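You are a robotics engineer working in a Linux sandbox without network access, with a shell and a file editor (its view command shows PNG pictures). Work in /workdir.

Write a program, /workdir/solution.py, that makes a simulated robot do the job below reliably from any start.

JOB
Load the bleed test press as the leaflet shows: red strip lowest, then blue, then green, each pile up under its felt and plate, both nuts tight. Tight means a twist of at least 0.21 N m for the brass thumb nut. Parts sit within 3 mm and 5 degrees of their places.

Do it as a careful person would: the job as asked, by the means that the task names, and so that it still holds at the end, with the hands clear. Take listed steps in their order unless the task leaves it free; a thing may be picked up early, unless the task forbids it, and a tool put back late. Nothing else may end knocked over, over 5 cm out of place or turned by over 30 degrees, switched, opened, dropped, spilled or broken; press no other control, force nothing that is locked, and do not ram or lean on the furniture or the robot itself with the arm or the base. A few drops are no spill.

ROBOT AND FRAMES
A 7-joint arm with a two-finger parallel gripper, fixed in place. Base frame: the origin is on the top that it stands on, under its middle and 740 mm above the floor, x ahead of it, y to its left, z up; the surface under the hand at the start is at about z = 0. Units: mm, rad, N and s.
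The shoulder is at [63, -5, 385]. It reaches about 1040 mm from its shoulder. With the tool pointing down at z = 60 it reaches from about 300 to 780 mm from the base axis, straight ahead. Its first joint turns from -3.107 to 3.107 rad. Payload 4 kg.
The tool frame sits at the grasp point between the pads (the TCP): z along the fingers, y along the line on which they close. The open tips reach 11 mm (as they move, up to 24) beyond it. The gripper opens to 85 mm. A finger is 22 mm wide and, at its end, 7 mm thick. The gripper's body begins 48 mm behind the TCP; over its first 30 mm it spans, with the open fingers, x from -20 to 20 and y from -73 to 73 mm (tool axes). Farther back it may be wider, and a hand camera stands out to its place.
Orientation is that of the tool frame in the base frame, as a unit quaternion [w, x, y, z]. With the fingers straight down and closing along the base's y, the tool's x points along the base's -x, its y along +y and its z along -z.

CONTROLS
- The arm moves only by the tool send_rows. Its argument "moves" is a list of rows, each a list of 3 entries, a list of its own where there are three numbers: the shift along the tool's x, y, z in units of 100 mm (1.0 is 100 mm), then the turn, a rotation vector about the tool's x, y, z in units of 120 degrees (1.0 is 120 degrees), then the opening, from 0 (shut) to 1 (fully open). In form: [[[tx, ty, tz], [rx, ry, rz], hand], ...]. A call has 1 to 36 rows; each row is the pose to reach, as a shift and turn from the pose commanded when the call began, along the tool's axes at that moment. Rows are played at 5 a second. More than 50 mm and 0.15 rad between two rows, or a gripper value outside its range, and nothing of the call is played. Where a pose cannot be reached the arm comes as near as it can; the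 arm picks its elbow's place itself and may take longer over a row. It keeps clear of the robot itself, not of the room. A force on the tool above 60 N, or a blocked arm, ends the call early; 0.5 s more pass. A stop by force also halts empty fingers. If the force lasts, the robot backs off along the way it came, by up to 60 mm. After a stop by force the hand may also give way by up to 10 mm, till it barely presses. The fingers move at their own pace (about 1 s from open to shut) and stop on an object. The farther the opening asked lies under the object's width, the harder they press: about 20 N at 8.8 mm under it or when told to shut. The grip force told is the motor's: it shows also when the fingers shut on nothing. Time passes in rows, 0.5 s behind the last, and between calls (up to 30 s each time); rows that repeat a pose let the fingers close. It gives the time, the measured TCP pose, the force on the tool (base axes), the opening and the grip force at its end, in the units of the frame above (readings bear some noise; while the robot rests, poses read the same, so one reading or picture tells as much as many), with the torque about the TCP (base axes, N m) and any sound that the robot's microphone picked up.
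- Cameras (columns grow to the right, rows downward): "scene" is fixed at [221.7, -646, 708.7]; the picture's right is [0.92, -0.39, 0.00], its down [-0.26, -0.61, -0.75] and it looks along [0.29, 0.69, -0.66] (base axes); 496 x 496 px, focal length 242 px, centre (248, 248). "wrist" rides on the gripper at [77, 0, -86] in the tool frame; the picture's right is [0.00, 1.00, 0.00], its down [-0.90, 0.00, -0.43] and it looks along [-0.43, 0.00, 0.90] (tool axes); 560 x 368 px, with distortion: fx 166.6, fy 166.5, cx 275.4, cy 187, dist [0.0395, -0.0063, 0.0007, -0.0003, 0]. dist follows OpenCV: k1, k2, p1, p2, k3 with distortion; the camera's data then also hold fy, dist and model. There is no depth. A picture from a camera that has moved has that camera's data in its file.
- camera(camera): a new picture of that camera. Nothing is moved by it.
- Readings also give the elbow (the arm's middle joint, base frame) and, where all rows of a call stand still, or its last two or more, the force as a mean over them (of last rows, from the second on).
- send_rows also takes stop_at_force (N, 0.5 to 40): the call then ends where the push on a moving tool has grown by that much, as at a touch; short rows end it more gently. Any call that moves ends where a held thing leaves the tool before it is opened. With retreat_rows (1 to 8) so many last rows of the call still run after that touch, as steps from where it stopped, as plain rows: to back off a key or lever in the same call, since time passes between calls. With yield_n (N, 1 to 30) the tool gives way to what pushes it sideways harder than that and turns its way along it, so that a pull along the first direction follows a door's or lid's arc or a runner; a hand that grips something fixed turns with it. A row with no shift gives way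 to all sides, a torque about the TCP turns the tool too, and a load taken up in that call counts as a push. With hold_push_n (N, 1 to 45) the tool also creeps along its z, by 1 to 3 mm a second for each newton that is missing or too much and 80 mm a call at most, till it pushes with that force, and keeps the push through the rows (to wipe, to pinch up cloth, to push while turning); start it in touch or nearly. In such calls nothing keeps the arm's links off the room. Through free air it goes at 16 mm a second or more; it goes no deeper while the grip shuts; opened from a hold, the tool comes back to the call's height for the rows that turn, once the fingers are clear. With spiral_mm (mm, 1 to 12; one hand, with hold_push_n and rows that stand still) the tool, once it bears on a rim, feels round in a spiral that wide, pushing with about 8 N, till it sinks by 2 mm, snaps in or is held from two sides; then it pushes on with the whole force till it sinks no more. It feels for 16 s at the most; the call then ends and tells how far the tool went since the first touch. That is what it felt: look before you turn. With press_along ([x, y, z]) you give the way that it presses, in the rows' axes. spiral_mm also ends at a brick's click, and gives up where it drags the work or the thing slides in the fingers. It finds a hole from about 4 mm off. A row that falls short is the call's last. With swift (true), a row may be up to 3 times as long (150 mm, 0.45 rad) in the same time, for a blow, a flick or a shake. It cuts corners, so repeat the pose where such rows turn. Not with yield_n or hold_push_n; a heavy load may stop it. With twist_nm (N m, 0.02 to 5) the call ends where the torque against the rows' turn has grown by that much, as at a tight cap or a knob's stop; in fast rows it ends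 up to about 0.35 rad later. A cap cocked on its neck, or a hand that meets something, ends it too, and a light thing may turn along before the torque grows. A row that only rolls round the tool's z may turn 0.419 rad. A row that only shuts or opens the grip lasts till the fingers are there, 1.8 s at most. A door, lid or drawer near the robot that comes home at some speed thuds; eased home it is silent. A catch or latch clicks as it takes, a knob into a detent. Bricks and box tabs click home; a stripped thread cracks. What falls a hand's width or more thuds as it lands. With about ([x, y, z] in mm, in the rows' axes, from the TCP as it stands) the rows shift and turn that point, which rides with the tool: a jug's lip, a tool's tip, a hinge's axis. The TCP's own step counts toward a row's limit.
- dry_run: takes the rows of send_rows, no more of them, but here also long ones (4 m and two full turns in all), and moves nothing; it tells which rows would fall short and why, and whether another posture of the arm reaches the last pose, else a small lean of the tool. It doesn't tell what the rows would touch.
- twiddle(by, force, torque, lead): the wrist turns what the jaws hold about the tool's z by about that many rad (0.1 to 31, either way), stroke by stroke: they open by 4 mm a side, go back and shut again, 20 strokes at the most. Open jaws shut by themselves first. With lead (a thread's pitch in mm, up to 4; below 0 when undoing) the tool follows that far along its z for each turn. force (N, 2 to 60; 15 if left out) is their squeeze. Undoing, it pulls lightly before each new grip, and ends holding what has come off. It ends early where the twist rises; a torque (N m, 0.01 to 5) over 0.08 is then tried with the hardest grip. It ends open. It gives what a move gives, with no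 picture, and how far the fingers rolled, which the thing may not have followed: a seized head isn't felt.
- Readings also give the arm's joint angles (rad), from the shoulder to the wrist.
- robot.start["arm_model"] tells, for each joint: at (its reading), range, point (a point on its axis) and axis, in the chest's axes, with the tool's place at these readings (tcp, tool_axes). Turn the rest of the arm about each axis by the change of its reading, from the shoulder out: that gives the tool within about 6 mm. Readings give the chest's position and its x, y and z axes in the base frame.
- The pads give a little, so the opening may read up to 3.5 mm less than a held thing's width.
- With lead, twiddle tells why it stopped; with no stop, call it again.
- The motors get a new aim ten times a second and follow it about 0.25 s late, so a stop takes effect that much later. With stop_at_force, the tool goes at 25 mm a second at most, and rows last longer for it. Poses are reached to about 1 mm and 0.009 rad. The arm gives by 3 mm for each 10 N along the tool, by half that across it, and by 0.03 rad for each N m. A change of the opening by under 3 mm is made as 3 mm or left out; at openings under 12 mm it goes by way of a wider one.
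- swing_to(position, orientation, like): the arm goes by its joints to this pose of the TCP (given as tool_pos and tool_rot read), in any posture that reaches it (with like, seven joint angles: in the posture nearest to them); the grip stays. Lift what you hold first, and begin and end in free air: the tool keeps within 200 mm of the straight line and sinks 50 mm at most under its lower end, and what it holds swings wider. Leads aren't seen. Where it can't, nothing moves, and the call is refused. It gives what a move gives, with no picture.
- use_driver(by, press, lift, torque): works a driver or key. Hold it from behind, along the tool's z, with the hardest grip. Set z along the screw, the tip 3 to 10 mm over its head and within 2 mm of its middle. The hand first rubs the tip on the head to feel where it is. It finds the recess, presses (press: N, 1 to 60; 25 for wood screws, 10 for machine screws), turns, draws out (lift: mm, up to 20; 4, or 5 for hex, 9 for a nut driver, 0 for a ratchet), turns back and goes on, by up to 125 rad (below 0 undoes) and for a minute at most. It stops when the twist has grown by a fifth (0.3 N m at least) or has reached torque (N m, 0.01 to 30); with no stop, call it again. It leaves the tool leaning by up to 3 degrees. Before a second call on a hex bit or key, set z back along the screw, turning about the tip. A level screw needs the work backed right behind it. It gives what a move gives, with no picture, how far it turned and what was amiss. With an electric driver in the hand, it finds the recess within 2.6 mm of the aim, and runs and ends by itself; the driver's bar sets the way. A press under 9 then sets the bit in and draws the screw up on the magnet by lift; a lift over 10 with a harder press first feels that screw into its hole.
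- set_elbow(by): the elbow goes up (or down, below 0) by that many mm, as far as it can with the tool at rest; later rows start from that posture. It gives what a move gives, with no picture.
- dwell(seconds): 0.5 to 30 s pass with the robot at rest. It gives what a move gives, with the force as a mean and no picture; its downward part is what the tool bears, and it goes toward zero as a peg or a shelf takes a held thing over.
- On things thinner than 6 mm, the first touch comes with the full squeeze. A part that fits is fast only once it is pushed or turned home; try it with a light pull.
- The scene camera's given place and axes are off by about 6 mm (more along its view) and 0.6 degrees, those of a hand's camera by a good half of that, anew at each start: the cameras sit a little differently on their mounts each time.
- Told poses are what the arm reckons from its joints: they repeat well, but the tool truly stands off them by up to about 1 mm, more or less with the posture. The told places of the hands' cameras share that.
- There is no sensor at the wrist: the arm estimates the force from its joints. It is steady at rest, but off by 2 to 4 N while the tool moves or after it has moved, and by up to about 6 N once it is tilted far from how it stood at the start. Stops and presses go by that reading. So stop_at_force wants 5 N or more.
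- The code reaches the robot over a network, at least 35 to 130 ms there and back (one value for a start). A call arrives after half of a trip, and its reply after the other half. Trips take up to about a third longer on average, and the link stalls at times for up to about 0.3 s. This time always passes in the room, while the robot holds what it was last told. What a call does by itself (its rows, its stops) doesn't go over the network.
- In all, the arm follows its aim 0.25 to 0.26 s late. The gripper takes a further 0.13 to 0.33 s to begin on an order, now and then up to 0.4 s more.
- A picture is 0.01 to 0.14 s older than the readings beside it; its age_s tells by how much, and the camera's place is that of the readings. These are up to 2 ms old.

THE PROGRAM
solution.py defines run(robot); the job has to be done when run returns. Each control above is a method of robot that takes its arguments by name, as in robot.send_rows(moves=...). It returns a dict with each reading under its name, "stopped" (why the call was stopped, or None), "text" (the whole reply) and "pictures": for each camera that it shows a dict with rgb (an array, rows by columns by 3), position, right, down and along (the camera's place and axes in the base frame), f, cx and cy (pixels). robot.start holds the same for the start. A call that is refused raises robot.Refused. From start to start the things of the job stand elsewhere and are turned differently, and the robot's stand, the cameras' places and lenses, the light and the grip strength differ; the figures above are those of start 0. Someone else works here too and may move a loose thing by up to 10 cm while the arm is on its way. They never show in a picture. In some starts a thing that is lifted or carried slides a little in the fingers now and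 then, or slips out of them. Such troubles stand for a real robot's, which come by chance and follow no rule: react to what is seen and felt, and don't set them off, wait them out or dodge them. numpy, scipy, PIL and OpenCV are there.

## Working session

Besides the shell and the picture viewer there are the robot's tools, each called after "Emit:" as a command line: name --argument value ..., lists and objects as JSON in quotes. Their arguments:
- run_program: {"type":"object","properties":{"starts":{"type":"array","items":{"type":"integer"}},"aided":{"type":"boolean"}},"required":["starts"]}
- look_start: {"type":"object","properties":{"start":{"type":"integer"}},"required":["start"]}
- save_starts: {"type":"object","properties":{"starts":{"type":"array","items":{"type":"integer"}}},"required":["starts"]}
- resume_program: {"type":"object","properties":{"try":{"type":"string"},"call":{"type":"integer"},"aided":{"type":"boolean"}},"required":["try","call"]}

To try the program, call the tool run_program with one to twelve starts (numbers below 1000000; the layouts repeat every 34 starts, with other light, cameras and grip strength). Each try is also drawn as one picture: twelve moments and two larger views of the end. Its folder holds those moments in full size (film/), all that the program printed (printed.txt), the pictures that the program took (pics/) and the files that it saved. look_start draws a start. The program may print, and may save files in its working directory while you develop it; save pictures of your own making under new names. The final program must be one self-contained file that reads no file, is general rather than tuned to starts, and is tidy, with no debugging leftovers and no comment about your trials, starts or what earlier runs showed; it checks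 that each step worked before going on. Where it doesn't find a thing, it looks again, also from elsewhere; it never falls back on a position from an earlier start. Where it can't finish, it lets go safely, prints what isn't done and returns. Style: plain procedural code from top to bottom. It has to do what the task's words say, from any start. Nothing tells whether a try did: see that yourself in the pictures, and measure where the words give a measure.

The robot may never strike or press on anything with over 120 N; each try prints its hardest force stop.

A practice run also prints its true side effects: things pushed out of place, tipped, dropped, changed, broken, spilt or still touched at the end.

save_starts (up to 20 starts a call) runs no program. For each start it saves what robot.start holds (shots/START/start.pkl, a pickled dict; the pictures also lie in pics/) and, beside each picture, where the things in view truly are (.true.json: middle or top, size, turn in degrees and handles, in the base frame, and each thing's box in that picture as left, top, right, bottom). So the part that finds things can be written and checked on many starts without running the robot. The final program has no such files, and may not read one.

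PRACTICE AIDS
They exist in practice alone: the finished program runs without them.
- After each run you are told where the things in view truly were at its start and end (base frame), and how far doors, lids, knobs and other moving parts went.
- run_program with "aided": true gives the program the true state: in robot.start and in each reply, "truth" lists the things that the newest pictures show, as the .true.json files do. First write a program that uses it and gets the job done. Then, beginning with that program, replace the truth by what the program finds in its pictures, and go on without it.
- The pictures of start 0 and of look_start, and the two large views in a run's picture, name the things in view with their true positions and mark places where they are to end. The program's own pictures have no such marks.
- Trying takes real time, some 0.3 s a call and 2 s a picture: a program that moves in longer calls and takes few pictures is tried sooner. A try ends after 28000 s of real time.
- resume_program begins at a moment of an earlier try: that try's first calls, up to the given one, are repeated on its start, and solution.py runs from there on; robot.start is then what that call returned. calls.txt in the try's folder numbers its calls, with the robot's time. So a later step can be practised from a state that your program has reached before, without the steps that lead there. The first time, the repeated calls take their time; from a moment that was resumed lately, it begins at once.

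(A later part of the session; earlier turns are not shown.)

```bash
cd /workdir && cat build.sh && wc -l src/*.py && cat src/a_head.py src/b_arm.py src/c_move.py
```

```text
#!/bin/bash
cd /workdir; if [ "$1" = final ]; then cat src/[a-y]_*.py > solution.py; else cat src/[a-z]_*.py > solution.py; fi; python3 -c "import ast;ast.parse(open('/workdir/solution.py').read())"; wc -l solution.py
  103 src/a_head.py
  154 src/b_arm.py
   93 src/c_move.py
  138 src/d_see.py
  191 src/d_tfit.py
  125 src/e_plan.py
  535 src/f_steps.py
   74 src/z_debug.py
 1413 total
"""Load the bleed test press: strip, felt and plate three times, then the bar, then both nuts.

Lengths are in mm and angles in rad. A pose is a 4 x 4 matrix in the base frame. The frame of a
part lies in the middle of its underside, with x along its length and z up.
"""
from itertools import product
from types import SimpleNamespace as Record

import cv2
import numpy as np
from scipy.ndimage import gaussian_filter1d, map_coordinates
from scipy.optimize import least_squares
from scipy.spatial.transform import Rotation

BOARD, RAILS = 5, 17  # the heights of the boards, and of the rails on them that the flat parts lie on
# size: outer measures. width: what the jaws hold. tip: height of the finger tips over the underside.
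# rest: height of the underside where the thing is laid out. holes: the x and z of each. rim: length, width
# and height of the top's edge as pictures show it. foot: height of the edge that they show at a near side.
STRIP = dict(size=(90, 40, 11), width=40, tip=-1.5, rest=RAILS, holes=(), rim=(88, 38.5, 10.3), foot=0.5)
KINDS = {
    "red strip": Record(**STRIP),
    "blue strip": Record(**STRIP),
    "green strip": Record(**STRIP),
    "felt": Record(size=(90, 40, 4), width=40, tip=-4, rest=RAILS, holes=(), rim=(90, 39.5, 4), foot=1.5),
    "plate": Record(size=(140, 56, 5), width=56, tip=-6.5, rest=RAILS, holes=((-58, 2), (58, 2)), rim=(140, 55.4, 5), foot=0),
    "bar": Record(size=(144, 44, 10), width=14, tip=11.5, rest=0, holes=((-58, 10), (58, 10)), rim=(144, 43.6, 10), foot=0),
    "nut": Record(size=(28, 28, 16), width=28, tip=3, rest=0, holes=((0, 16),), rim=(27.4, 27.4, 16), foot=7.5),
    "press": Record(size=(160, 85, 18), rest=0, rim=(158, 83.4, 18)),
}
STACK = ["red strip", "felt", "plate", "blue strip", "felt", "plate", "green strip", "felt", "plate", "bar"]
POST_X, POST_TOP = 58.0, 110.0
THREAD, PITCH = 7.0, 1.25  # a nut drops on its post till it is THREAD over the bar
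# The ways in which a nut comes to rest: the tilt of its axis in degrees, and how high the middle of its head then is.
NUT_RESTS = {0: 11.0, 41: 12.9, 90: 14.0, 180: 5.0}
# The cylinders that draw a nut seen from its head and from its collar: the radius, heights and shade of each.
NUT_FROM_HEAD = ((7, (0, 6), 0.7), (14, (6, 16), 0.7), (14, (16,), 1), (3.8, (16,), 0.2))
NUT_FROM_COLLAR = ((14, (6, 16), 0.7), (14, (6,), 1), (7, (0, 6), 0.5), (7, (0,), 1), (4.8, (0,), 0.2))
STROKE = 1.59  # the hand's roll in one stroke on a nut
# The twists (N m) that seat the nuts, tighten them and prove them, each with the most rounds that it is given.
TWISTS = ((0.26, 12), (0.33, 1), (0.26, 3))
TRAVEL_Z, BESIDE = 132.0, 118.0  # how high a part is carried, and how far from the press it is looked at
LEAFLET_LEAN = np.radians(25)
# The lower drawings on the leaflet: the place of each along it and up it, its width and its height.
DRAWINGS = [(-161, 48, 50, 50), (-80, 45, 48, 44), (20, 52, 72, 64), (141, 50, 110, 60)] + [(79 * k, 131, 52, 40) for k in range(-2, 3)]
PRESS_MARK = (94.6, 44.2, 18)  # the rectangle drawn on the press
FINGER = (9.8, -9.5, 42.3, 50.4, 9.4)  # an open finger's front, rear, inner and outer side and tip
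DEGREES = np.array([1, 1, 1] + [np.pi / 180] * 3)

job = Record()


# ---------------------------------------------------------------- poses

def shift(x=0.0, y=0.0, z=0.0):
    pose = np.eye(4)
    pose[:3, 3] = x, y, z
    return pose


def turn(x=0.0, y=0.0, z=0.0):
    pose = np.eye(4)
    pose[:3, :3] = Rotation.from_rotvec([x, y, z]).as_matrix()
    return pose


def nudge(sixes):
    """The pose for a shift and a turn vector, or the poses for rows of them."""
    poses = np.zeros(np.shape(sixes)[:-1] + (4, 4))
    poses[..., :3, :3] = Rotation.from_rotvec(sixes[..., 3:]).as_matrix()
    poses[..., :3, 3], poses[..., 3, 3] = sixes[..., :3], 1
    return poses


def six_of(pose):
    return np.r_[pose[:3, 3], Rotation.from_matrix(pose[:3, :3]).as_rotvec()]


def carry(pose, points):
    return points @ np.swapaxes(pose[..., :3, :3], -1, -2) + pose[..., None, :3, 3]


def yaw_of(pose):
    return np.arctan2(pose[..., 1, 0], pose[..., 0, 0])


def wrap(angle, period=2 * np.pi):
    return (angle + period / 2) % period - period / 2


def apart(a, b):
    return np.hypot(*(a[:2, 3] - b[:2, 3]))


def distance(a, b):
    return np.linalg.norm(a[:3, 3] - b[:3, 3])


inv = np.linalg.inv
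DOWN = turn(x=np.pi)
HALF_TURN = turn(z=np.pi)
NO_LOAD = np.zeros((0, 4))


# ---------------------------------------------------------------- the arm and the room

def read_arm_model(start):
    model = start["arm_model"]
    chest = shift(*start["chest position"])
    chest[:3, :3] = np.transpose(start["chest axes"])
    tool = shift(*model["tcp"])
    tool[:3, :3] = Rotation.from_matrix(np.transpose(model["tool_axes"])).as_matrix()
    axes = np.array(model["axis"]) @ chest[:3, :3].T
    return Record(at=np.array(model["at"]), limits=np.array(model["range"]), tool=chest @ tool,
                  points=carry(chest, np.array(model["point"])), axes=axes / np.linalg.norm(axes, axis=1)[:, None])


def forward(joints):
    """Tool poses, joint points and joint axes for rows of joint angles."""
    arm = job.arm
    pose = np.tile(np.eye(4), (len(joints), 1, 1))
    points, axes = [], []
    for point, axis, angle in zip(arm.points, arm.axes, (joints - arm.at).T):
        points.append(pose[:, :3, :3] @ point + pose[:, :3, 3])
        axes.append(pose[:, :3, :3] @ axis)
        link = np.tile(np.eye(4), (len(joints), 1, 1))
        link[:, :3, :3] = Rotation.from_rotvec(angle[:, None] * axis).as_matrix()
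        link[:, :3, 3] = point - link[:, :3, :3] @ point
        pose = pose @ link
    return pose @ arm.tool, np.stack(points, 1), np.stack(axes, 1)


def inverse(poses, joints=None):
    """Joint angles for tool poses, and which are safely in reach.

    They follow on from the given angles; with none given, the elbow is up and the wrist untwisted.
    """
    low, high = (job.arm.limits + np.outer([0.1, 0.1, 0.1, 0.0, 0.1, 0.1, 0.2], [1, -1])).T
    low[3], high[3] = 0.3, high[3] - 0.05
    pull, steps = np.zeros(7), 10
    if joints is None:
        wrist = poses[:, :3, 3] - 310 * poses[:, :3, 2] - job.arm.points[0]
        joints = np.tile([0.0, 0.6, 0.0, 1.7, 0.0, 0.7, 0.0], (len(poses), 1))
        joints[:, 0] = np.arctan2(wrist[:, 1], wrist[:, 0])
        joints[:, 6] = wrap(yaw_of(poses) - joints[:, 0])
        pull[[2, 4]], steps = (0.5, 0.15), 22
    for step in range(steps):
        joints = np.clip(joints, low, high)
        tool, points, axes = forward(joints)
        error = np.c_[(poses[:, :3, 3] - tool[:, :3, 3]) / 300,
                      Rotation.from_matrix(poses[:, :3, :3] @ np.swapaxes(tool[:, :3, :3], 1, 2)).as_rotvec()]
        gain = np.concatenate([np.cross(axes, tool[:, None, :3, 3] - points) / 300, axes], 2)
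        drift = -pull * joints * (step < 14)
        error -= np.einsum("nij,ni->nj", gain, drift)
        damped = np.swapaxes(gain, 1, 2) @ gain + 0.003 * np.eye(6)
        change = drift + (gain @ np.linalg.solve(damped, error[..., None]))[..., 0]
        joints = joints + np.clip(change, -0.4, 0.4)
    return joints, np.linalg.norm(error, axis=1) < 0.003


def tip_reach(opening):
    """How far the finger tips stand out beyond the TCP."""
    return np.interp(opening, [0, 12.5, 28.5, 40.6, 56.6, 68.2, 85], [24.1, 24.4, 23.8, 22.5, 19.7, 16.8, 10.9])


def hand_balls(opening):
    """The hand as balls (x, y, z, radius) in the tool frame."""
    tip, half = tip_reach(opening), opening / 2
    side = [(x, half + 3.5, tip - back, 4) for x in (-7, 0, 7) for back in (4, 13, 22, 31)]
    side += [(0, half + 14, tip - 48, 16), (0, half + 25, tip - 55, 14), (0, half / 2 + 43, -55, 16),
             (0, 57, -70, 17), (0, 20, -68, 20), (-46, 10, -100, 20), (58, 25, -175, 25)]
    middle = [(0, 0, -68, 20), (84, 0, -101, 24), (55, 0, -115, 20), (0, 0, -112, 41), (0, 0, -155, 47),
              (0, 0, -205, 47), (0, 0, -255, 47)]
    return np.vstack([side, np.array(side) * [1, -1, 1, 1], middle])


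def load_balls(kind, grasp):
    """A held part as balls in the tool frame."""
    length, width, _ = KINDS[kind].size
    rim = [(x * (length / 2 - 3), y * (width / 2 - 3), 3) for x in np.linspace(-1, 1, 9) for y in (-1, 0, 1)]
    return np.c_[carry(inv(grasp), np.array(rim)), np.ones(len(rim))]


def block(pose, length, width, low, high):
    return pose @ shift(z=(low + high) / 2), np.array([length, width, high - low]) / 2


def fixed_blocks():
    """The robot's stand and the leaflet."""
    blocks = [block(shift(20, 46), 206, 348, 68, 102), block(shift(60), 90, 90, 100, 430),
              block(shift(-47, 167), 60, 60, 100, 1500)]
    blocks += [block(turn(z=k * np.pi / 6), 212, 58, 0, 70) for k in range(6)]
    if job.leaflet is not None:
        blocks.append(block(job.leaflet @ turn(x=-LEAFLET_LEAN) @ shift(y=60), 460, 130, 0, 305))
    return blocks


def post_blocks():
    return [block(job.press @ shift(x), 9, 9, 0, POST_TOP) for x in (-POST_X, POST_X)]


def press_blocks():
    """The press with what lies in it."""
    if job.press is None:
        return []
    nuts = [block(job.press @ shift(x), 28, 28, 0, POST_TOP + 2) for x in job.nutted]
    rib = [block(job.press, 58, 14, 0, job.level + 16)] if job.stacked == len(STACK) else []
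    return [block(job.press, 160, 85, 0, 12), block(job.press, 144, 56, 0, job.level - 19)] + post_blocks() + nuts + rib


def part_block(kind, pose, margin=0.0):
    length, width, height = KINDS[kind].size
    return block(pose, length + 2 * margin, width + 2 * margin, 0, height + 16 * (kind == "bar"))


def loose_blocks(part):
    """The other parts that still lie about and, for a part that lies lower than they, the boards."""
    return [part_block(other.kind, other.pose) for other in job.parts if other is not part] + job.boards * bool(part.pose[2, 3] < 5)


def gaps(centres, radii, blocks):
    """For each row of balls, the least distance to the blocks."""
    least = np.full(len(centres), np.inf)
    for pose, half in blocks:
        out = np.abs(carry(inv(pose), centres)) - half
        distance = np.linalg.norm(np.maximum(out, 0), axis=-1) + np.minimum(out.max(-1), 0)
        least = np.minimum(least, (distance - radii).min(-1))
    return least


def clearance(joints, balls, blocks):
    """For each posture, the least distance of the arm, the hand and its load from the room."""
    tool, points, _ = forward(joints)
    links = [points[:, a] + part * (points[:, b] - points[:, a])
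             for a, b, parts in ((1, 3, (0.4, 0.6, 0.8)), (3, 5, (0, 0.25, 0.5, 0.75, 1))) for part in parts]
    return np.minimum(gaps(np.stack(links, 1), 48, blocks), gaps(carry(tool, balls[:, :3]), balls[:, 3], blocks))


def rate_paths(paths, *pairs):
    """A cost for each path of tool poses (infinite where it can't be taken) and the posture at its start.

    Each pair gives balls in the tool frame and the blocks of which they have to keep clear.
    """
    paths = np.array(paths)
    first, able = inverse(paths[:, 0])
    joints, least, strain = first, np.full(len(paths), np.inf), np.zeros(len(paths))
    for k in range(paths.shape[1]):
        following, reached = inverse(paths[:, k], joints)
        able &= reached
        between = np.linspace(joints, following, 4)[1:, able].reshape(-1, 7)
        for balls, blocks in pairs if able.any() else ():
            least[able] = np.minimum(least[able], clearance(between, balls, blocks).reshape(3, -1).min(0))
        joints = following
        strain = np.maximum(strain, np.abs(joints[:, [2, 4, 6]]) ** 2 @ [3.0, 1.0, 1.0]
                            + 40 * np.maximum(0.6 - joints[:, 3], 0) + 60 * np.maximum(joints[:, 3] - 2.4, 0))
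    return np.where(able & (least > 1.5), strain + 1.5 * np.maximum(12 - least, 0), np.inf), first


# ---------------------------------------------------------------- moving

def note(reply):
    """Keep the readings of a reply; tell whether its call ran to the end."""
    job.tool = shift(*reply["tool_pos"])
    job.tool[:3, :3] = Rotation.from_quat(np.roll(reply["tool_rot"], -1)).as_matrix()
    job.joints = np.array(reply["joint angles"])
    job.opening = reply["opening"]
    return not reply["stopped"]


def play(sixes, **options):
    rows = [[list(six[:3] / 100), list(six[3:] / np.radians(120)), job.jaws / 85] for six in sixes]
    return note(job.robot.send_rows(moves=rows, **options))


def set_jaws(opening):
    job.jaws = min(opening, 85)
    play(np.zeros((3, 6)))


def move(*poses, step=30, **options):
    """Go in straight lines through tool poses; tell whether the last was reached."""
    sixes = [np.zeros(6)]
    for pose in poses:
        six = six_of(inv(job.tool) @ pose)
        change = six - sixes[-1]
        count = max(np.linalg.norm(change[:3]) / step, np.linalg.norm(change[3:]) / 0.1, 1)
        sixes += list(np.linspace(sixes[-1], six, int(np.ceil(count)) + 1)[1:])
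    if len(sixes) > 37:
        return move(*poses, step=1.3 * step, **options)
    return play(sixes[1:], **options) and distance(job.tool, poses[-1]) < 5


def feel_to(pose, step, force):
    """Go gently down to a tool pose; tell whether it was reached. A touch counts when it comes twice at one place."""
    left, opening = np.inf, job.opening
    for extra in (0, 3, 3, 3):
        if extra:
            move(shift(z=2) @ job.tool)
        if move(pose, step=step, stop_at_force=force + extra):
            return True
        before, left = left, distance(job.tool, pose)
        if left > before - 1.2 or job.opening < opening - 3:
            break
    return False


def settle(pose, within=0.3):
    """Work off what the arm has fallen short of a pose."""
    for _ in range(4):
        error = six_of(inv(job.tool) @ pose)
        if apart(job.tool, pose) + 30 * np.linalg.norm(error[3:]) < within + 0.1 and abs(error[2]) < 0.7:
            return
        move(pose)


def rise(height=TRAVEL_Z + 25):
    if job.tool[2, 3] < height:
        move(shift(z=height - job.tool[2, 3]) @ job.tool)


def travel(pose, joints=None, load=NO_LOAD):
    """Swing through free air to a tool pose, by way of a higher one where the direct swing comes too near to something."""
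    balls = np.vstack([hand_balls(job.opening), load])
    blocks = fixed_blocks() + press_blocks() + [block(shift(), 4000, 4000, 0, 70)]
    if joints is None:
        (joints,), (able,) = inverse(pose[None])
        if not able or clearance(joints[None], balls, blocks)[0] < 5:
            return False
    halfway = (job.joints + joints) / 2
    vias = np.repeat(forward(halfway[None])[0], 6, 0)
    middle = (job.tool[:3, 3] + pose[:3, 3]) / 2
    inward = [*(job.centre[:2] - middle[:2]), 0]
    vias[:, :3, 3] = [middle + np.multiply(part, inward) + [0, 0, up] for up in (20, 90, 180) for part in (0, 0.6)]
    routes = [[]] + [[(via, posture)] for via, posture, able in zip(vias, *inverse(vias, np.tile(halfway, (6, 1)))) if able]
    enough = min(20, clearance(np.array([job.joints, joints]), balls, blocks).min() - 2)

    def room(route):
        postures = np.array([job.joints] + [posture for _, posture in route] + [joints])
        return min(enough, clearance(np.linspace(postures[:-1], postures[1:], 24).reshape(-1, 7), balls, blocks).min())

    for target, posture in max(routes, key=room) + [(pose, joints)]:
        quaternion = np.roll(Rotation.from_matrix(target[:3, :3]).as_quat(), 1)
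        try:
            done = note(job.robot.swing_to(position=list(target[:3, 3]), orientation=list(quaternion), like=list(posture)))
        except job.robot.Refused:
            done = move(target)
        if not done:
            return False
    return distance(job.tool, pose) < 8
```

```bash
cd /workdir && cat src/d_see.py src/d_tfit.py
```

```text
# ---------------------------------------------------------------- pictures

def seat_of(picture):
    pose = shift(*picture["position"])
    pose[:3, :3] = Rotation.from_matrix(np.c_[picture["right"], picture["down"], picture["along"]]).as_matrix()
    return pose


def as_view(picture, on_hand):
    """A picture with its camera, its colours scaled to the table's. The hand's camera goes by the tool's pose."""
    rgb = picture["rgb"][..., :3].astype(np.float32)
    light = rgb.sum(-1)
    rgb /= np.median(rgb[light >= np.median(light)], axis=0)
    return Record(rgb=rgb, on_hand=on_hand, pose=job.tool if on_hand else seat_of(picture),
                  opening=job.opening if on_hand else None, centre=np.array([picture["cx"], picture["cy"]]),
                  focal=np.array([picture["f"], picture.get("fy", picture["f"])]), dist=picture.get("dist", np.zeros(5)))


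def look(camera="wrist"):
    return as_view(job.robot.camera(camera=camera)["pictures"][camera], camera == "wrist")


def camera_pose(view):
    return view.pose @ job.eye if view.on_hand else view.pose


def project(view, points):
    local = carry(inv(camera_pose(view)), points)
    x, y = np.moveaxis(np.clip(local[..., :2] / np.maximum(local[..., 2:], 1e-3), -2.5, 2.5), -1, 0)
    k1, k2, p1, p2, k3 = view.dist
    r2 = x * x + y * y
    gain = 1 + r2 * (k1 + r2 * (k2 + r2 * k3))
    bent = [x * gain + 2 * p1 * x * y + p2 * (r2 + 2 * x * x), y * gain + p1 * (r2 + 2 * y * y) + 2 * p2 * x * y]
    return np.stack(bent, -1) * view.focal + view.centre


def in_sight(view, points, blocks=()):
    """Which points the picture shows, with neither the fingers nor the blocks in front."""
    pixels = project(view, points)
    seen = np.all((pixels > 4) & (pixels < np.array(view.rgb.shape[1::-1]) - 5), -1)
    if view.opening is not None:
        tip, half = tip_reach(view.opening), min(view.opening / 2, 28)
        front, left, right, palm = project(view, carry(view.pose, np.array(
            [(14, 0, tip), (-11, 1 - half, tip), (-11, half - 1, tip), (20, 0, -56)])))
        across, down = np.moveaxis(pixels, -1, 0)
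        seen &= (down < front[1]) | (down < palm[1]) & (across > left[0]) & (across < right[0])
    for pose, half in blocks:
        start = carry(inv(pose), camera_pose(view)[None, :3, 3])
        way = carry(inv(pose), points) - start + 1e-9
        one, other = (-half - start) / way, (half - start) / way
        seen &= np.maximum(np.minimum(one, other).max(-1), 0) > np.minimum(np.maximum(one, other).min(-1), 1)
    return seen


def sample(image, pixels):
    pixels = pixels.astype(np.float32)
    return cv2.remap(image, pixels[..., 0], pixels[..., 1], cv2.INTER_LINEAR, borderMode=cv2.BORDER_REPLICATE)


def ramp(value, low, high):
    return np.clip((value - low) / (high - low), 0, 1)


def likeness(kind, rgb):
    """How well colours suit a kind of thing, from 0 to 1."""
    light = rgb.mean(-1)
    red, green, blue = np.moveaxis(rgb / (3 * light[..., None] + 0.1), -1, 0)
    if kind == "red strip":
        return ramp(red - np.maximum(green, blue), 0.04, 0.14)
    if kind == "green strip":
        return ramp(green - np.maximum(red, blue), 0.015, 0.06)
    if kind in ("blue strip", "bar"):
        return ramp(blue - np.maximum(red, green), 0.04, 0.09)
    if kind == "nut":
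        return ramp(np.minimum(red, green) - blue, 0.04, 0.11)
    if kind == "plate":
        return ramp(green - red, 0.012, 0.026) * ramp(blue - green, 0.06, 0.04) * ramp(light, 0.4, 0.55)
    if kind == "fingers":
        return ramp(light, 0.8, 0.5)
    return ramp(light, 0.55, 0.8) * ramp(np.abs(green - red), 0.03, 0.018) * ramp(np.abs(blue - red), 0.08, 0.05)


# ---------------------------------------------------------------- finding things roughly

def from_above(views, kind, centre, span, height, blocks):
    """Maps, in 2 mm cells of a level plane, of the likeness to a kind and of the direction of edges."""
    steps = np.arange(-span, span + 1, 2.0)
    points = np.stack(np.broadcast_arrays(centre[0] + steps, centre[1] + steps[:, None], height), -1)
    weight = 1e-3
    total = weight * np.reshape([likeness(kind, np.ones(3)), 0, 0], (3, 1, 1))  # what no view shows counts as bare table
    for view in views:
        rgb = sample(view.rgb, project(view, points))
        seen = in_sight(view, points[::3, ::3], blocks).astype(np.float32)
        seen = cv2.resize(seen, rgb.shape[:2]) / np.sum((points - camera_pose(view)[:3, 3]) ** 2, -1) * 1e6
        dx, dy = (cv2.Sobel(rgb, -1, *order) / 8 for order in ((1, 0), (0, 1)))
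        xx, yy, xy = (cv2.GaussianBlur((a * b).sum(-1), (0, 0), 0.8) for a, b in ((dx, dx), (dy, dy), (dx, dy)))
        energy = xx + yy + 0.001
        total = total + seen * np.array([likeness(kind, rgb), (xx - yy) / energy, 2 * xy / energy])
        weight = weight + seen
    return points, (total / weight).astype(np.float32)


def match(maps, kind, yaw):
    """How well a thing at this yaw suits each cell: its colour inside, edges on its outline and, unless it is as pale as the table, another colour around."""
    length, width = KINDS[kind].rim[:2]
    steps = np.arange(-(length // 4 + 12), length // 4 + 13) * 2.0
    u = np.abs(steps * np.cos(yaw) + steps[:, None] * np.sin(yaw))
    v = np.abs(steps[:, None] * np.cos(yaw) - steps * np.sin(yaw))
    out = np.hypot(u, v) - length / 2 if kind == "nut" else np.maximum(u - length / 2, v - width / 2)
    inside, around = out < -1, (out > 1) & (out < 8)
    colour = inside / inside.sum() - around / around.sum() * (kind not in ("press", "felt"))
    colour = cv2.filter2D(maps[0], -1, colour)
    if kind == "nut":
        return colour
    outline = 0
    for a, b, _ in [KINDS[kind].rim] + [PRESS_MARK] * (kind == "press"):
        outline = outline + 1.5 * ramp(np.abs(u - a / 2), 3, 0) * (v < b / 2) - ramp(np.abs(v - b / 2), 3, 0) * (u < a / 2)
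    edges = cv2.filter2D(np.cos(2 * yaw) * maps[1] + np.sin(2 * yaw) * maps[2], -1, outline / np.abs(outline).sum())
    return {"press": edges * (0.5 + 0.5 * colour), "felt": edges * colour}.get(kind, colour * (0.6 + 0.4 * edges))


def spot(views, kind, centre, span, underside, blocks=(), count=1):
    """The best places for a kind of thing around a centre, as (score, pose)."""
    length, width, height = KINDS[kind].size
    points, maps = from_above(views, kind, centre, span + length // 2 + 10, underside + height, blocks)
    yaws = [0.0] if kind == "nut" else np.radians(np.arange(0, 180, 4))
    scores = np.array([match(maps, kind, yaw) for yaw in yaws])
    best = np.where(np.linalg.norm(points[..., :2] - centre[:2], axis=-1) <= span, scores.max(0), -1)
    found = []
    for _ in range(count):
        cell = np.unravel_index(np.argmax(best), best.shape)
        pose = shift(*points[cell][:2], underside) @ turn(z=yaws[np.argmax(scores[:, cell[0], cell[1]])])
        found.append((best[cell], pose))
        local = np.abs(carry(inv(pose), points))
        best[(local[..., 0] < 0.9 * length) & (local[..., 1] < 0.9 * width)] = -1
    return found


# ---------------------------------------------------------------- measuring things closely
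# An outline is a table of points and their directions; it runs clockwise round a thing, seen from above.

def line(start, end, count, margin=0.08):
    way = np.subtract(end, start)
    return np.array([np.r_[start + part * way, way / np.linalg.norm(way)] for part in np.linspace(margin, 1 - margin, count)])


def rectangle(length, width, z):
    corners = [(x * length / 2, y * width / 2, z) for x, y in ((-1, 1), (1, 1), (1, -1), (-1, -1), (-1, 1))]
    return np.vstack([line(start, end, count) for start, end, count in zip(corners, corners[1:], (12, 8, 12, 8))])


def circle(x, z, radius, count, sense=1):
    angles = np.arange(count) * 2 * np.pi / count
    return np.array([(x + radius * c, radius * s, z, sense * s, -sense * c, 0) for c, s in zip(np.cos(angles), np.sin(angles))])


def finger_outline():
    """The edges of the fully open finger tips, in the tool frame."""
    front, rear, inner, outer, tip = FINGER
    corners = [(rear, inner, tip - 32), (rear, inner, tip), (front, inner, tip), (front, outer, tip), (front, outer, tip - 10)]
    one = np.vstack([line(start, end, count, 0.25) for start, end, count in zip(corners, corners[1:], (6, 5, 6, 3))])
    return np.vstack([one, one * [1, -1, 1, -1, 1, -1]])


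def outline(kind, camera):
    """A thing's rim as seen from a point of its frame, and the holes or drawn lines within it."""
    if kind == "fingers":
        return finger_outline(), []
    spec = KINDS[kind]
    if kind == "press":
        return rectangle(*spec.rim), [rectangle(*PRESS_MARK)] * (not job.stacked)
    rows, lower = (circle(0, z, length / 2, 24) if kind == "nut" else rectangle(length, width, z)
                   for length, width, z in (spec.rim, (*spec.size[:2], spec.foot)))
    facing = np.cross(rows[:, 3:], camera - rows[:, :3])[:, 2] > 0
    rows[facing] = lower[facing]
    return rows, [circle(x, z, 4.4, 10, -1) for x, z in spec.holes]


def edges_in(view, kind, pose, blocks):
    """The points of a thing's outline that a view shows, with their outward normals in the picture."""
    rim, within = outline(kind, (inv(pose) @ camera_pose(view))[:3, 3])
    rows = np.vstack([rim] + within)
    points = carry(pose, rows[:, :3])
    seen = in_sight(view, points, blocks)
    along = project(view, carry(pose, rows[:, :3] + 0.1 * rows[:, 3:])) - project(view, points)
    across = along[:, ::-1] * [1, -1] / (np.linalg.norm(along, axis=1)[:, None] + 1e-9)
    sides = np.round(np.arctan2(rows[:, 4], rows[:, 3]) / (np.pi / 2)) % 4
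    return Record(view=view, kind=kind, points=rows[seen, :3], across=across[seen], sides=sides[seen],
                  on_rim=(np.arange(len(rows)) < len(rim))[seen])


def seek_edges(edges, pose, reach):
    """Near each point of an outline, note the pixel of the clearest edge, best one at which the thing's colour ends."""
    pixels, across = project(edges.view, carry(pose, edges.points)), edges.across
    offsets = np.arange(-reach - 2.5, reach + 2.6, 0.25)
    normal = pixels[:, None] + offsets[:, None] * across[:, None]
    profile = np.mean([sample(edges.view.rgb, normal + k * (across[:, ::-1] * [1, -1])[:, None]) for k in (-1.5, -0.5, 0.5, 1.5)], 0)
    step = 4 * np.linalg.norm(gaussian_filter1d(profile, 2.4, axis=1, order=1), axis=-1)
    ridge = 16 * gaussian_filter1d(profile.mean(-1), 3, axis=1, order=2)
    strength = np.where(edges.on_rim[:, None] | (edges.kind != "press"), step, ridge)
    alike = likeness(edges.kind, profile)
    ending = np.maximum(alike[:, 2:-18] - alike[:, 18:-2], 0) * (edges.kind != "press")
    before, at, after = strength[:, 9:-11], strength[:, 10:-10], strength[:, 11:-9]
    peaks = (at >= before) & (at >= after) & (at > 0.012)
    best = np.arange(len(at)), np.argmax(peaks * at * (0.4 + ending), 1)
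    between = 0.125 * (before - after)[best] / np.minimum((before - 2 * at + after)[best], -1e-9)
    edges.found, edges.coloured = peaks[best], alike[:, :8].max(1) > 0.2
    edges.pixels = pixels + ((offsets[10:-10][best[1]] + between) * edges.found)[:, None] * across


def misfit(edges, pose):
    off = np.sum((project(edges.view, carry(pose, edges.points)) - edges.pixels) * edges.across, 1)
    return np.where(edges.found, off, 2.0)


def fit(views, kind, pose, slack, blocks=(), reaches=(3, 2, 1.5), fingers=None):
    """Fit a thing's outline to the edges in the views.

    slack is how far each of its three shifts and three turns (degrees) may be off. With a view of the fingers,
    the hand camera's seat is fitted as well. share is the part of the ends, or of the sides, that lies on edges;
    merit is less than that where a side lacks the thing's colour.
    """
    scale = np.r_[slack, np.array([4, 4, 6, 0.3, 0.3, 0.3]) * (fingers is not None)] * np.tile(DEGREES, 2)
    free, values, eye = scale > 0, np.zeros(12), job.eye
    for reach in reaches:
        outlines = [edges_in(view, kind, pose @ nudge(values[:6]), blocks) for view in views]
        outlines = [edges for edges in outlines if len(edges.points)]
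        for edges in outlines:
            seek_edges(edges, pose @ nudge(values[:6]), reach)
        if sum(edges.found.sum() for edges in outlines) < 8:
            return Record(pose=pose, share=0.0, merit=0.0)
        hand = [] if fingers is None else [edges_in(fingers, "fingers", np.eye(4), ())] * 4
        for edges in hand:
            seek_edges(edges, np.eye(4), reach)

        def errors(guess):
            values[free] = guess * scale[free]
            job.eye = eye @ nudge(values[6:])
            now = pose @ nudge(values[:6])
            return np.concatenate([misfit(edges, now) for edges in outlines] + [misfit(edges, np.eye(4)) for edges in hand])

        def cost(guess):
            error = errors(guess) / 0.55
            return np.r_[np.sign(error) * np.sqrt(np.log1p(error ** 2)), guess]

        error = errors(least_squares(cost, values[free] / scale[free]).x)
    sides, on_rim, coloured = (np.concatenate([getattr(edges, name) for edges in outlines]) for name in ("sides", "on_rim", "coloured"))
    close = np.abs(error[:len(sides)]) < 0.9
    share = min(close[sides % 2 == k].sum() / max(np.sum(sides % 2 == k), 4) for k in (0, 1))
    colour = min([1.0] + [1.5 * coloured[group].mean() for group in ((sides == k) & on_rim for k in range(4)) if group.sum() > 3])
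    return Record(pose=pose @ nudge(values[:6]), share=share, merit=share * colour)


def best_outline(views, kind, pose, spread, blocks=()):
    """Of many poses spread about a given one, close in on that whose outline lies best on the views' edges."""
    outlines = [edges for edges in (edges_in(view, kind, pose, blocks) for view in views) if len(edges.points)]
    if not outlines:
        return pose
    random = np.random.default_rng(0)
    sixes = random.normal(size=(3000, 6)) * spread * DEGREES
    for blur in (1.6, 1.4, 1.2, 1.0, 0.8, 0.8):
        poses, score = pose @ nudge(sixes), -1.2 * np.log1p(np.sum((sixes / (spread * DEGREES + 1e-9)) ** 2, 1) / 2)
        for edges in outlines:
            soft = cv2.GaussianBlur(edges.view.rgb, (0, 0), blur)
            alike = cv2.GaussianBlur(likeness(kind, edges.view.rgb), (0, 0), blur)
            pixels, step = project(edges.view, carry(poses, edges.points)), blur * edges.across
            slope = np.linalg.norm(sample(soft, pixels + step / 2) - sample(soft, pixels - step / 2), axis=-1)
            ending = sample(alike, pixels - step) - sample(alike, pixels + step)
            score = score + (slope / (slope + 0.04) + 0.8 * ending) @ (1.0 + 0.5 * (edges.sides % 2))
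        best = sixes[np.argsort(-score)[:25]]
        scatter = random.normal(size=(800, 25)) @ (best - best.mean(0)) / 8 + random.normal(size=(800, 6)) * spread * DEGREES * (blur - 0.7) / 3
        sixes = np.vstack([best, np.repeat(best, 32, 0) + scatter])
    return pose @ nudge(best[0])


def match_nut(view, pose):
    """How well the edges of a nut, drawn at a pose, match those in a view, and the pixel of its head's middle."""
    camera, middle = camera_pose(view), project(view, carry(pose, np.array([[0, 0, NUT_RESTS[0]]])))[0]
    zoom = 3 * distance(camera, pose) / view.focal[0]
    rgb = cv2.warpAffine(view.rgb, np.c_[zoom * np.eye(2), 80 - zoom * middle], (160, 160), flags=cv2.INTER_CUBIC)
    brass = likeness("nut", rgb) * np.sqrt(np.abs(rgb[..., 0]))
    drawing = np.zeros((116, 116), np.float32)
    for radius, heights, shade in NUT_FROM_HEAD if (inv(pose) @ camera)[2, 3] > NUT_RESTS[0] else NUT_FROM_COLLAR:
        pixels = project(view, carry(pose, np.vstack([circle(0, z, radius, 24)[:, :3] for z in heights])))
        cv2.fillConvexPoly(drawing, cv2.convexHull(np.int32(zoom * (pixels - middle) + 58.5)), shade)
    images = brass / (np.percentile(brass[50:110, 50:110], 80) + 0.01), cv2.GaussianBlur(drawing, (0, 0), 0.7 * zoom)
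    slopes = [(cv2.Sobel(image, -1, 1, 0) ** 2 + cv2.Sobel(image, -1, 0, 1) ** 2) * zoom ** 2 for image in images]
    scores = cv2.matchTemplate(*(np.float32(slope / (slope + 0.4)) for slope in slopes), cv2.TM_CCOEFF_NORMED)
    _, score, _, place = cv2.minMaxLoc(scores)
    return score, middle + np.subtract(place, 22) / zoom


def fit_nut(views, head):
    """The pose of a nut that stands, leans, or lies on its rim or head, with the middle of its head near a point."""
    ways = [(tilt, turn(z=yaw) @ turn(y=np.radians(tilt)) @ shift(z=-NUT_RESTS[0]))
            for tilt in NUT_RESTS for yaw in np.radians(range(0, 360 if tilt % 180 else 1, 10))]
    tilt, way = max(ways, key=lambda found: sum(match_nut(view, shift(*head) @ found[1])[0] for view in views))
    pixels = np.array([match_nut(view, shift(*head) @ way)[1] for view in views])
    x, y, z = least_squares(lambda point: np.ravel([project(view, point[None])[0] for view in views] - pixels), head, loss="cauchy").x
    return shift(x, y, z if z > NUT_RESTS[tilt] + 3 else NUT_RESTS[tilt]) @ way


def find_leaflet(views):
    """The foot of the leaflet: it leans back beside the press, in the plane that shows its drawings."""
    along, up = np.arange(-450, 451, 6.0), np.arange(6, 190, 6.0)[:, None]
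    sheet = np.stack(np.broadcast_arrays(along, 0, up), -1)
    lights = [cv2.GaussianBlur(np.minimum(view.rgb.mean(-1), 1.3), (0, 0), 1.2) for view in views]

    def contrast(light, seen):
        mean = cv2.GaussianBlur(light * seen, (0, 0), 4) / (cv2.GaussianBlur(seen, (0, 0), 4) + 1e-6)
        return np.float32(np.tanh(6 * (light - mean)) * seen)

    ink = np.any([(np.abs(along - x) < width / 2) & (np.abs(up - z) < height / 2) for x, z, width, height in DRAWINGS], 0)
    pattern = contrast(1.0 - 0.3 * ink, np.ones(ink.shape))[:, np.abs(along) < 210]

    def best_along(foot):
        points = carry(foot @ turn(x=-LEAFLET_LEAN), sheet)
        seen = np.array([in_sight(view, points) for view in views], float)
        light = np.sum(seen * [sample(light, project(view, points)) for view, light in zip(views, lights)], 0)
        scores = cv2.matchTemplate(contrast(light / (seen.sum(0) + 1e-6), seen.max(0)), pattern, cv2.TM_CCORR)[0]
        return scores.max(), foot @ shift(6 * (np.argmax(scores) - len(scores) // 2))

    feet = [job.press @ turn(z=side) @ shift(y=y) @ turn(z=np.radians(yaw))
            for side in (0, np.pi) for y in range(120, 321, 10) for yaw in range(-15, 16, 5)]
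    foot = max(map(best_along, feet), key=lambda found: found[0])[1]
    feet = [foot @ shift(y=y) @ turn(z=np.radians(yaw)) for y in range(-9, 10, 3) for yaw in range(-4, 5)]
    return max(map(best_along, feet), key=lambda found: found[0])[1]
```

```bash
cd /workdir && cat src/e_plan.py
```

```text
# ---------------------------------------------------------------- planning a part's way
# A grasp is the tool's pose in the frame of the part that it holds.

def grasp_on(part, lean, along):
    """A grasp as deep as the part's bed allows: one that lies on another part is taken no deeper than its underside."""
    spec, underside = KINDS[part.kind], part.pose[2, 3]
    tip = max(spec.tip, -1 - underside if underside < 19.5 else 0.8) + 10 * abs(np.sin(lean))
    return shift(along, 0, tip) @ turn(y=lean) @ DOWN @ shift(z=-tip_reach(spec.width))


def centred(grasp):
    """A grasp without the shift and the turns that the jaws take out."""
    lean = np.arctan2(-grasp[0, 2], -grasp[2, 2])
    return shift(grasp[0, 3], 0, grasp[2, 3]) @ turn(y=lean) @ turn(z=np.pi * (grasp[0, 0] < 0)) @ DOWN


def tip_height(kind, grasp):
    """How high the lowest corner of the finger tips is over the held part's underside."""
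    reach = tip_reach(KINDS[kind].width)
    return carry(grasp, np.array([(-10, 0, reach), (10, 0, reach)]))[:, 2].min()


def facings(kind):
    """The turns that leave a part the same."""
    count = 12 if kind == "nut" else 2
    return [turn(z=2 * np.pi * k / count) for k in range(count)]


def facing_like(kind, pose, other):
    return min((pose @ facing for facing in facings(kind)), key=lambda pose: abs(yaw_of(inv(other) @ pose)))


def pick_path(pose, grasp, sidestep):
    """From the height of travel down to a part, with a step along it where something overhangs."""
    aside = pose @ shift(sidestep, 0, 22)
    return [shift(z=max(TRAVEL_Z - aside[2, 3], 25)) @ aside @ grasp, shift(z=14) @ aside @ grasp,
            pose @ shift(z=22) @ grasp, pose @ grasp]


def away_from_leaflet():
    """The side of the press, as a sign along its y, that is free."""
    return -np.sign((inv(job.press) @ job.leaflet)[1, 3])


def place_path(pose, grasp):
    """From beside the press, where the camera sees both it and the held part, to the part's place."""
    above = shift(z=TRAVEL_Z - pose[2, 3]) @ pose @ grasp
    return [shift(*BESIDE * away_from_leaflet() * job.press[:3, 1]) @ above, above, pose @ grasp]


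def plan_place(kind, seat, grasp):
    seats = [seat, seat @ HALF_TURN]
    paths = [place_path(job.press @ seat, grasp) for seat in seats]
    costs, joints = rate_paths(paths, (hand_balls(KINDS[kind].width + 10), fixed_blocks() + press_blocks()))
    best = np.argmin(costs)
    return Record(cost=costs[best], path=paths[best], joints=joints[best], seat=seats[best])


def plan_pick(part, grasp, as_it_faces=False):
    at_press = apart(part.pose, job.press) < 135
    options = [(facing, sidestep) for facing in facings(part.kind)[:1 if as_it_faces else None]
               for sidestep in (0, 20, -20, 40, -40, 70, -70)
               if not (at_press and sidestep)]
    paths = [pick_path(part.pose @ facing, grasp, sidestep) for facing, sidestep in options]
    hand = hand_balls(KINDS[part.kind].width + 16)
    costs, joints = rate_paths(paths, (hand, fixed_blocks() + press_blocks() + loose_blocks(part)),
                               (hand[hand[:, 3] > 10], [block(shift(), 4000, 4000, -100, 0)]),
                               (load_balls(part.kind, grasp), fixed_blocks() + post_blocks() * (not at_press)))
    costs += [abs(sidestep) / 20 for _, sidestep in options]
    best = np.argmin(costs)
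    facing, sidestep = options[best]
    return Record(cost=costs[best], path=paths[best], joints=joints[best], facing=facing, sidestep=sidestep, grasp=grasp)


def plan_tip(pose, tilt, by, as_it_faces=True):
    """The way to take a nut that lies with a tilt, its axis along the pose's x, so that it can be tipped up by so many degrees.

    The hand leans by half of that, and holds the head where the finger tips clear the table before and after.
    """
    off_middle = 0.7 * (NUT_RESTS[tilt] - NUT_RESTS[tilt - by])
    hold = shift(z=NUT_RESTS[tilt]) @ turn(y=np.radians(by / 2)) @ shift(off_middle, 0, tip_reach(28) - 3)
    plans = [plan_pick(Record(kind="nut", pose=pose), hold @ facing @ DOWN, as_it_faces) for facing in (np.eye(4), HALF_TURN)]
    return min(plans, key=lambda plan: plan.cost)


def plan_free_spot(grasp, tilt):
    """The way to set a nut down with a tilt on the free side of the press, where it can be taken and tipped again."""
    spots = [job.press @ shift(x, y * away_from_leaflet()) @ facing
             for x in (-70, 0, 70) for y in (140, 195, 250) for facing in facings("nut")]
    plans = [plan_pick(Record(kind="nut", pose=spot), grasp, True) for spot in spots]
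    costs = [plan.cost + (plan.cost < np.inf and plan_tip(spot, tilt, min(tilt, 90)).cost) for plan, spot in zip(plans, spots)]
    return plans[np.argmin(costs)]


def plan_drag(part):
    """The way onto a part's top, and the shift that leaves the part with the most room on the table."""
    blocks = fixed_blocks() + press_blocks() + loose_blocks(part)
    rim = load_balls(part.kind, inv(shift(*part.pose[:2, 3]) @ turn(z=yaw_of(part.pose))))[:, :3]
    ways = [turn(z=angle)[:3, 0] for angle in np.radians(range(0, 360, 15))]
    room = [np.minimum(gaps(rim + np.outer([10, 30, 60], way)[:, None], 0, blocks + job.boards), 30).sum() for way in ways]
    way = shift(*60 * ways[np.argmax(room)])
    top = shift(*(part.pose @ shift(z=2 * part_block(part.kind, part.pose)[1][2]))[:3, 3])
    overs = [top @ turn(z=angle) @ shift(z=11 + tip_reach(0)) @ DOWN for angle in np.radians(range(0, 360, 30))]
    paths = [[shift(z=TRAVEL_Z + 25 - over[2, 3]) @ over, over, shift(z=-8) @ over, way @ shift(z=-8) @ over] for over in overs]
    costs, joints = rate_paths(paths, (hand_balls(0), blocks))
    best = np.argmin(costs)
    return Record(cost=costs[best], path=paths[best], joints=joints[best], way=way)


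def plan_move(part, seat):
    """The way to take a part so that it can go to its seat, leaning the hand no more than the arm needs."""
    alongs = {"plate": (0, 15, -15, 30, -30), "bar": (0, 12, -12), "nut": (0,)}.get(part.kind, (0, 12, -12, 24, -24))
    holds = sorted((0.6 * abs(lean) + 0.4 * abs(along), lean, along) for lean in range(-44, 45, 4) for along in alongs)
    best = Record(cost=np.inf)
    for effort, lean, along in holds:
        if effort > best.cost - 3:
            break
        plan = plan_pick(part, grasp_on(part, np.radians(lean), along))
        plan.cost += effort
        if plan.cost < best.cost:
            plan.cost += plan_place(part.kind, seat, plan.grasp).cost
            best = min(best, plan, key=lambda plan: plan.cost)
    return best
```

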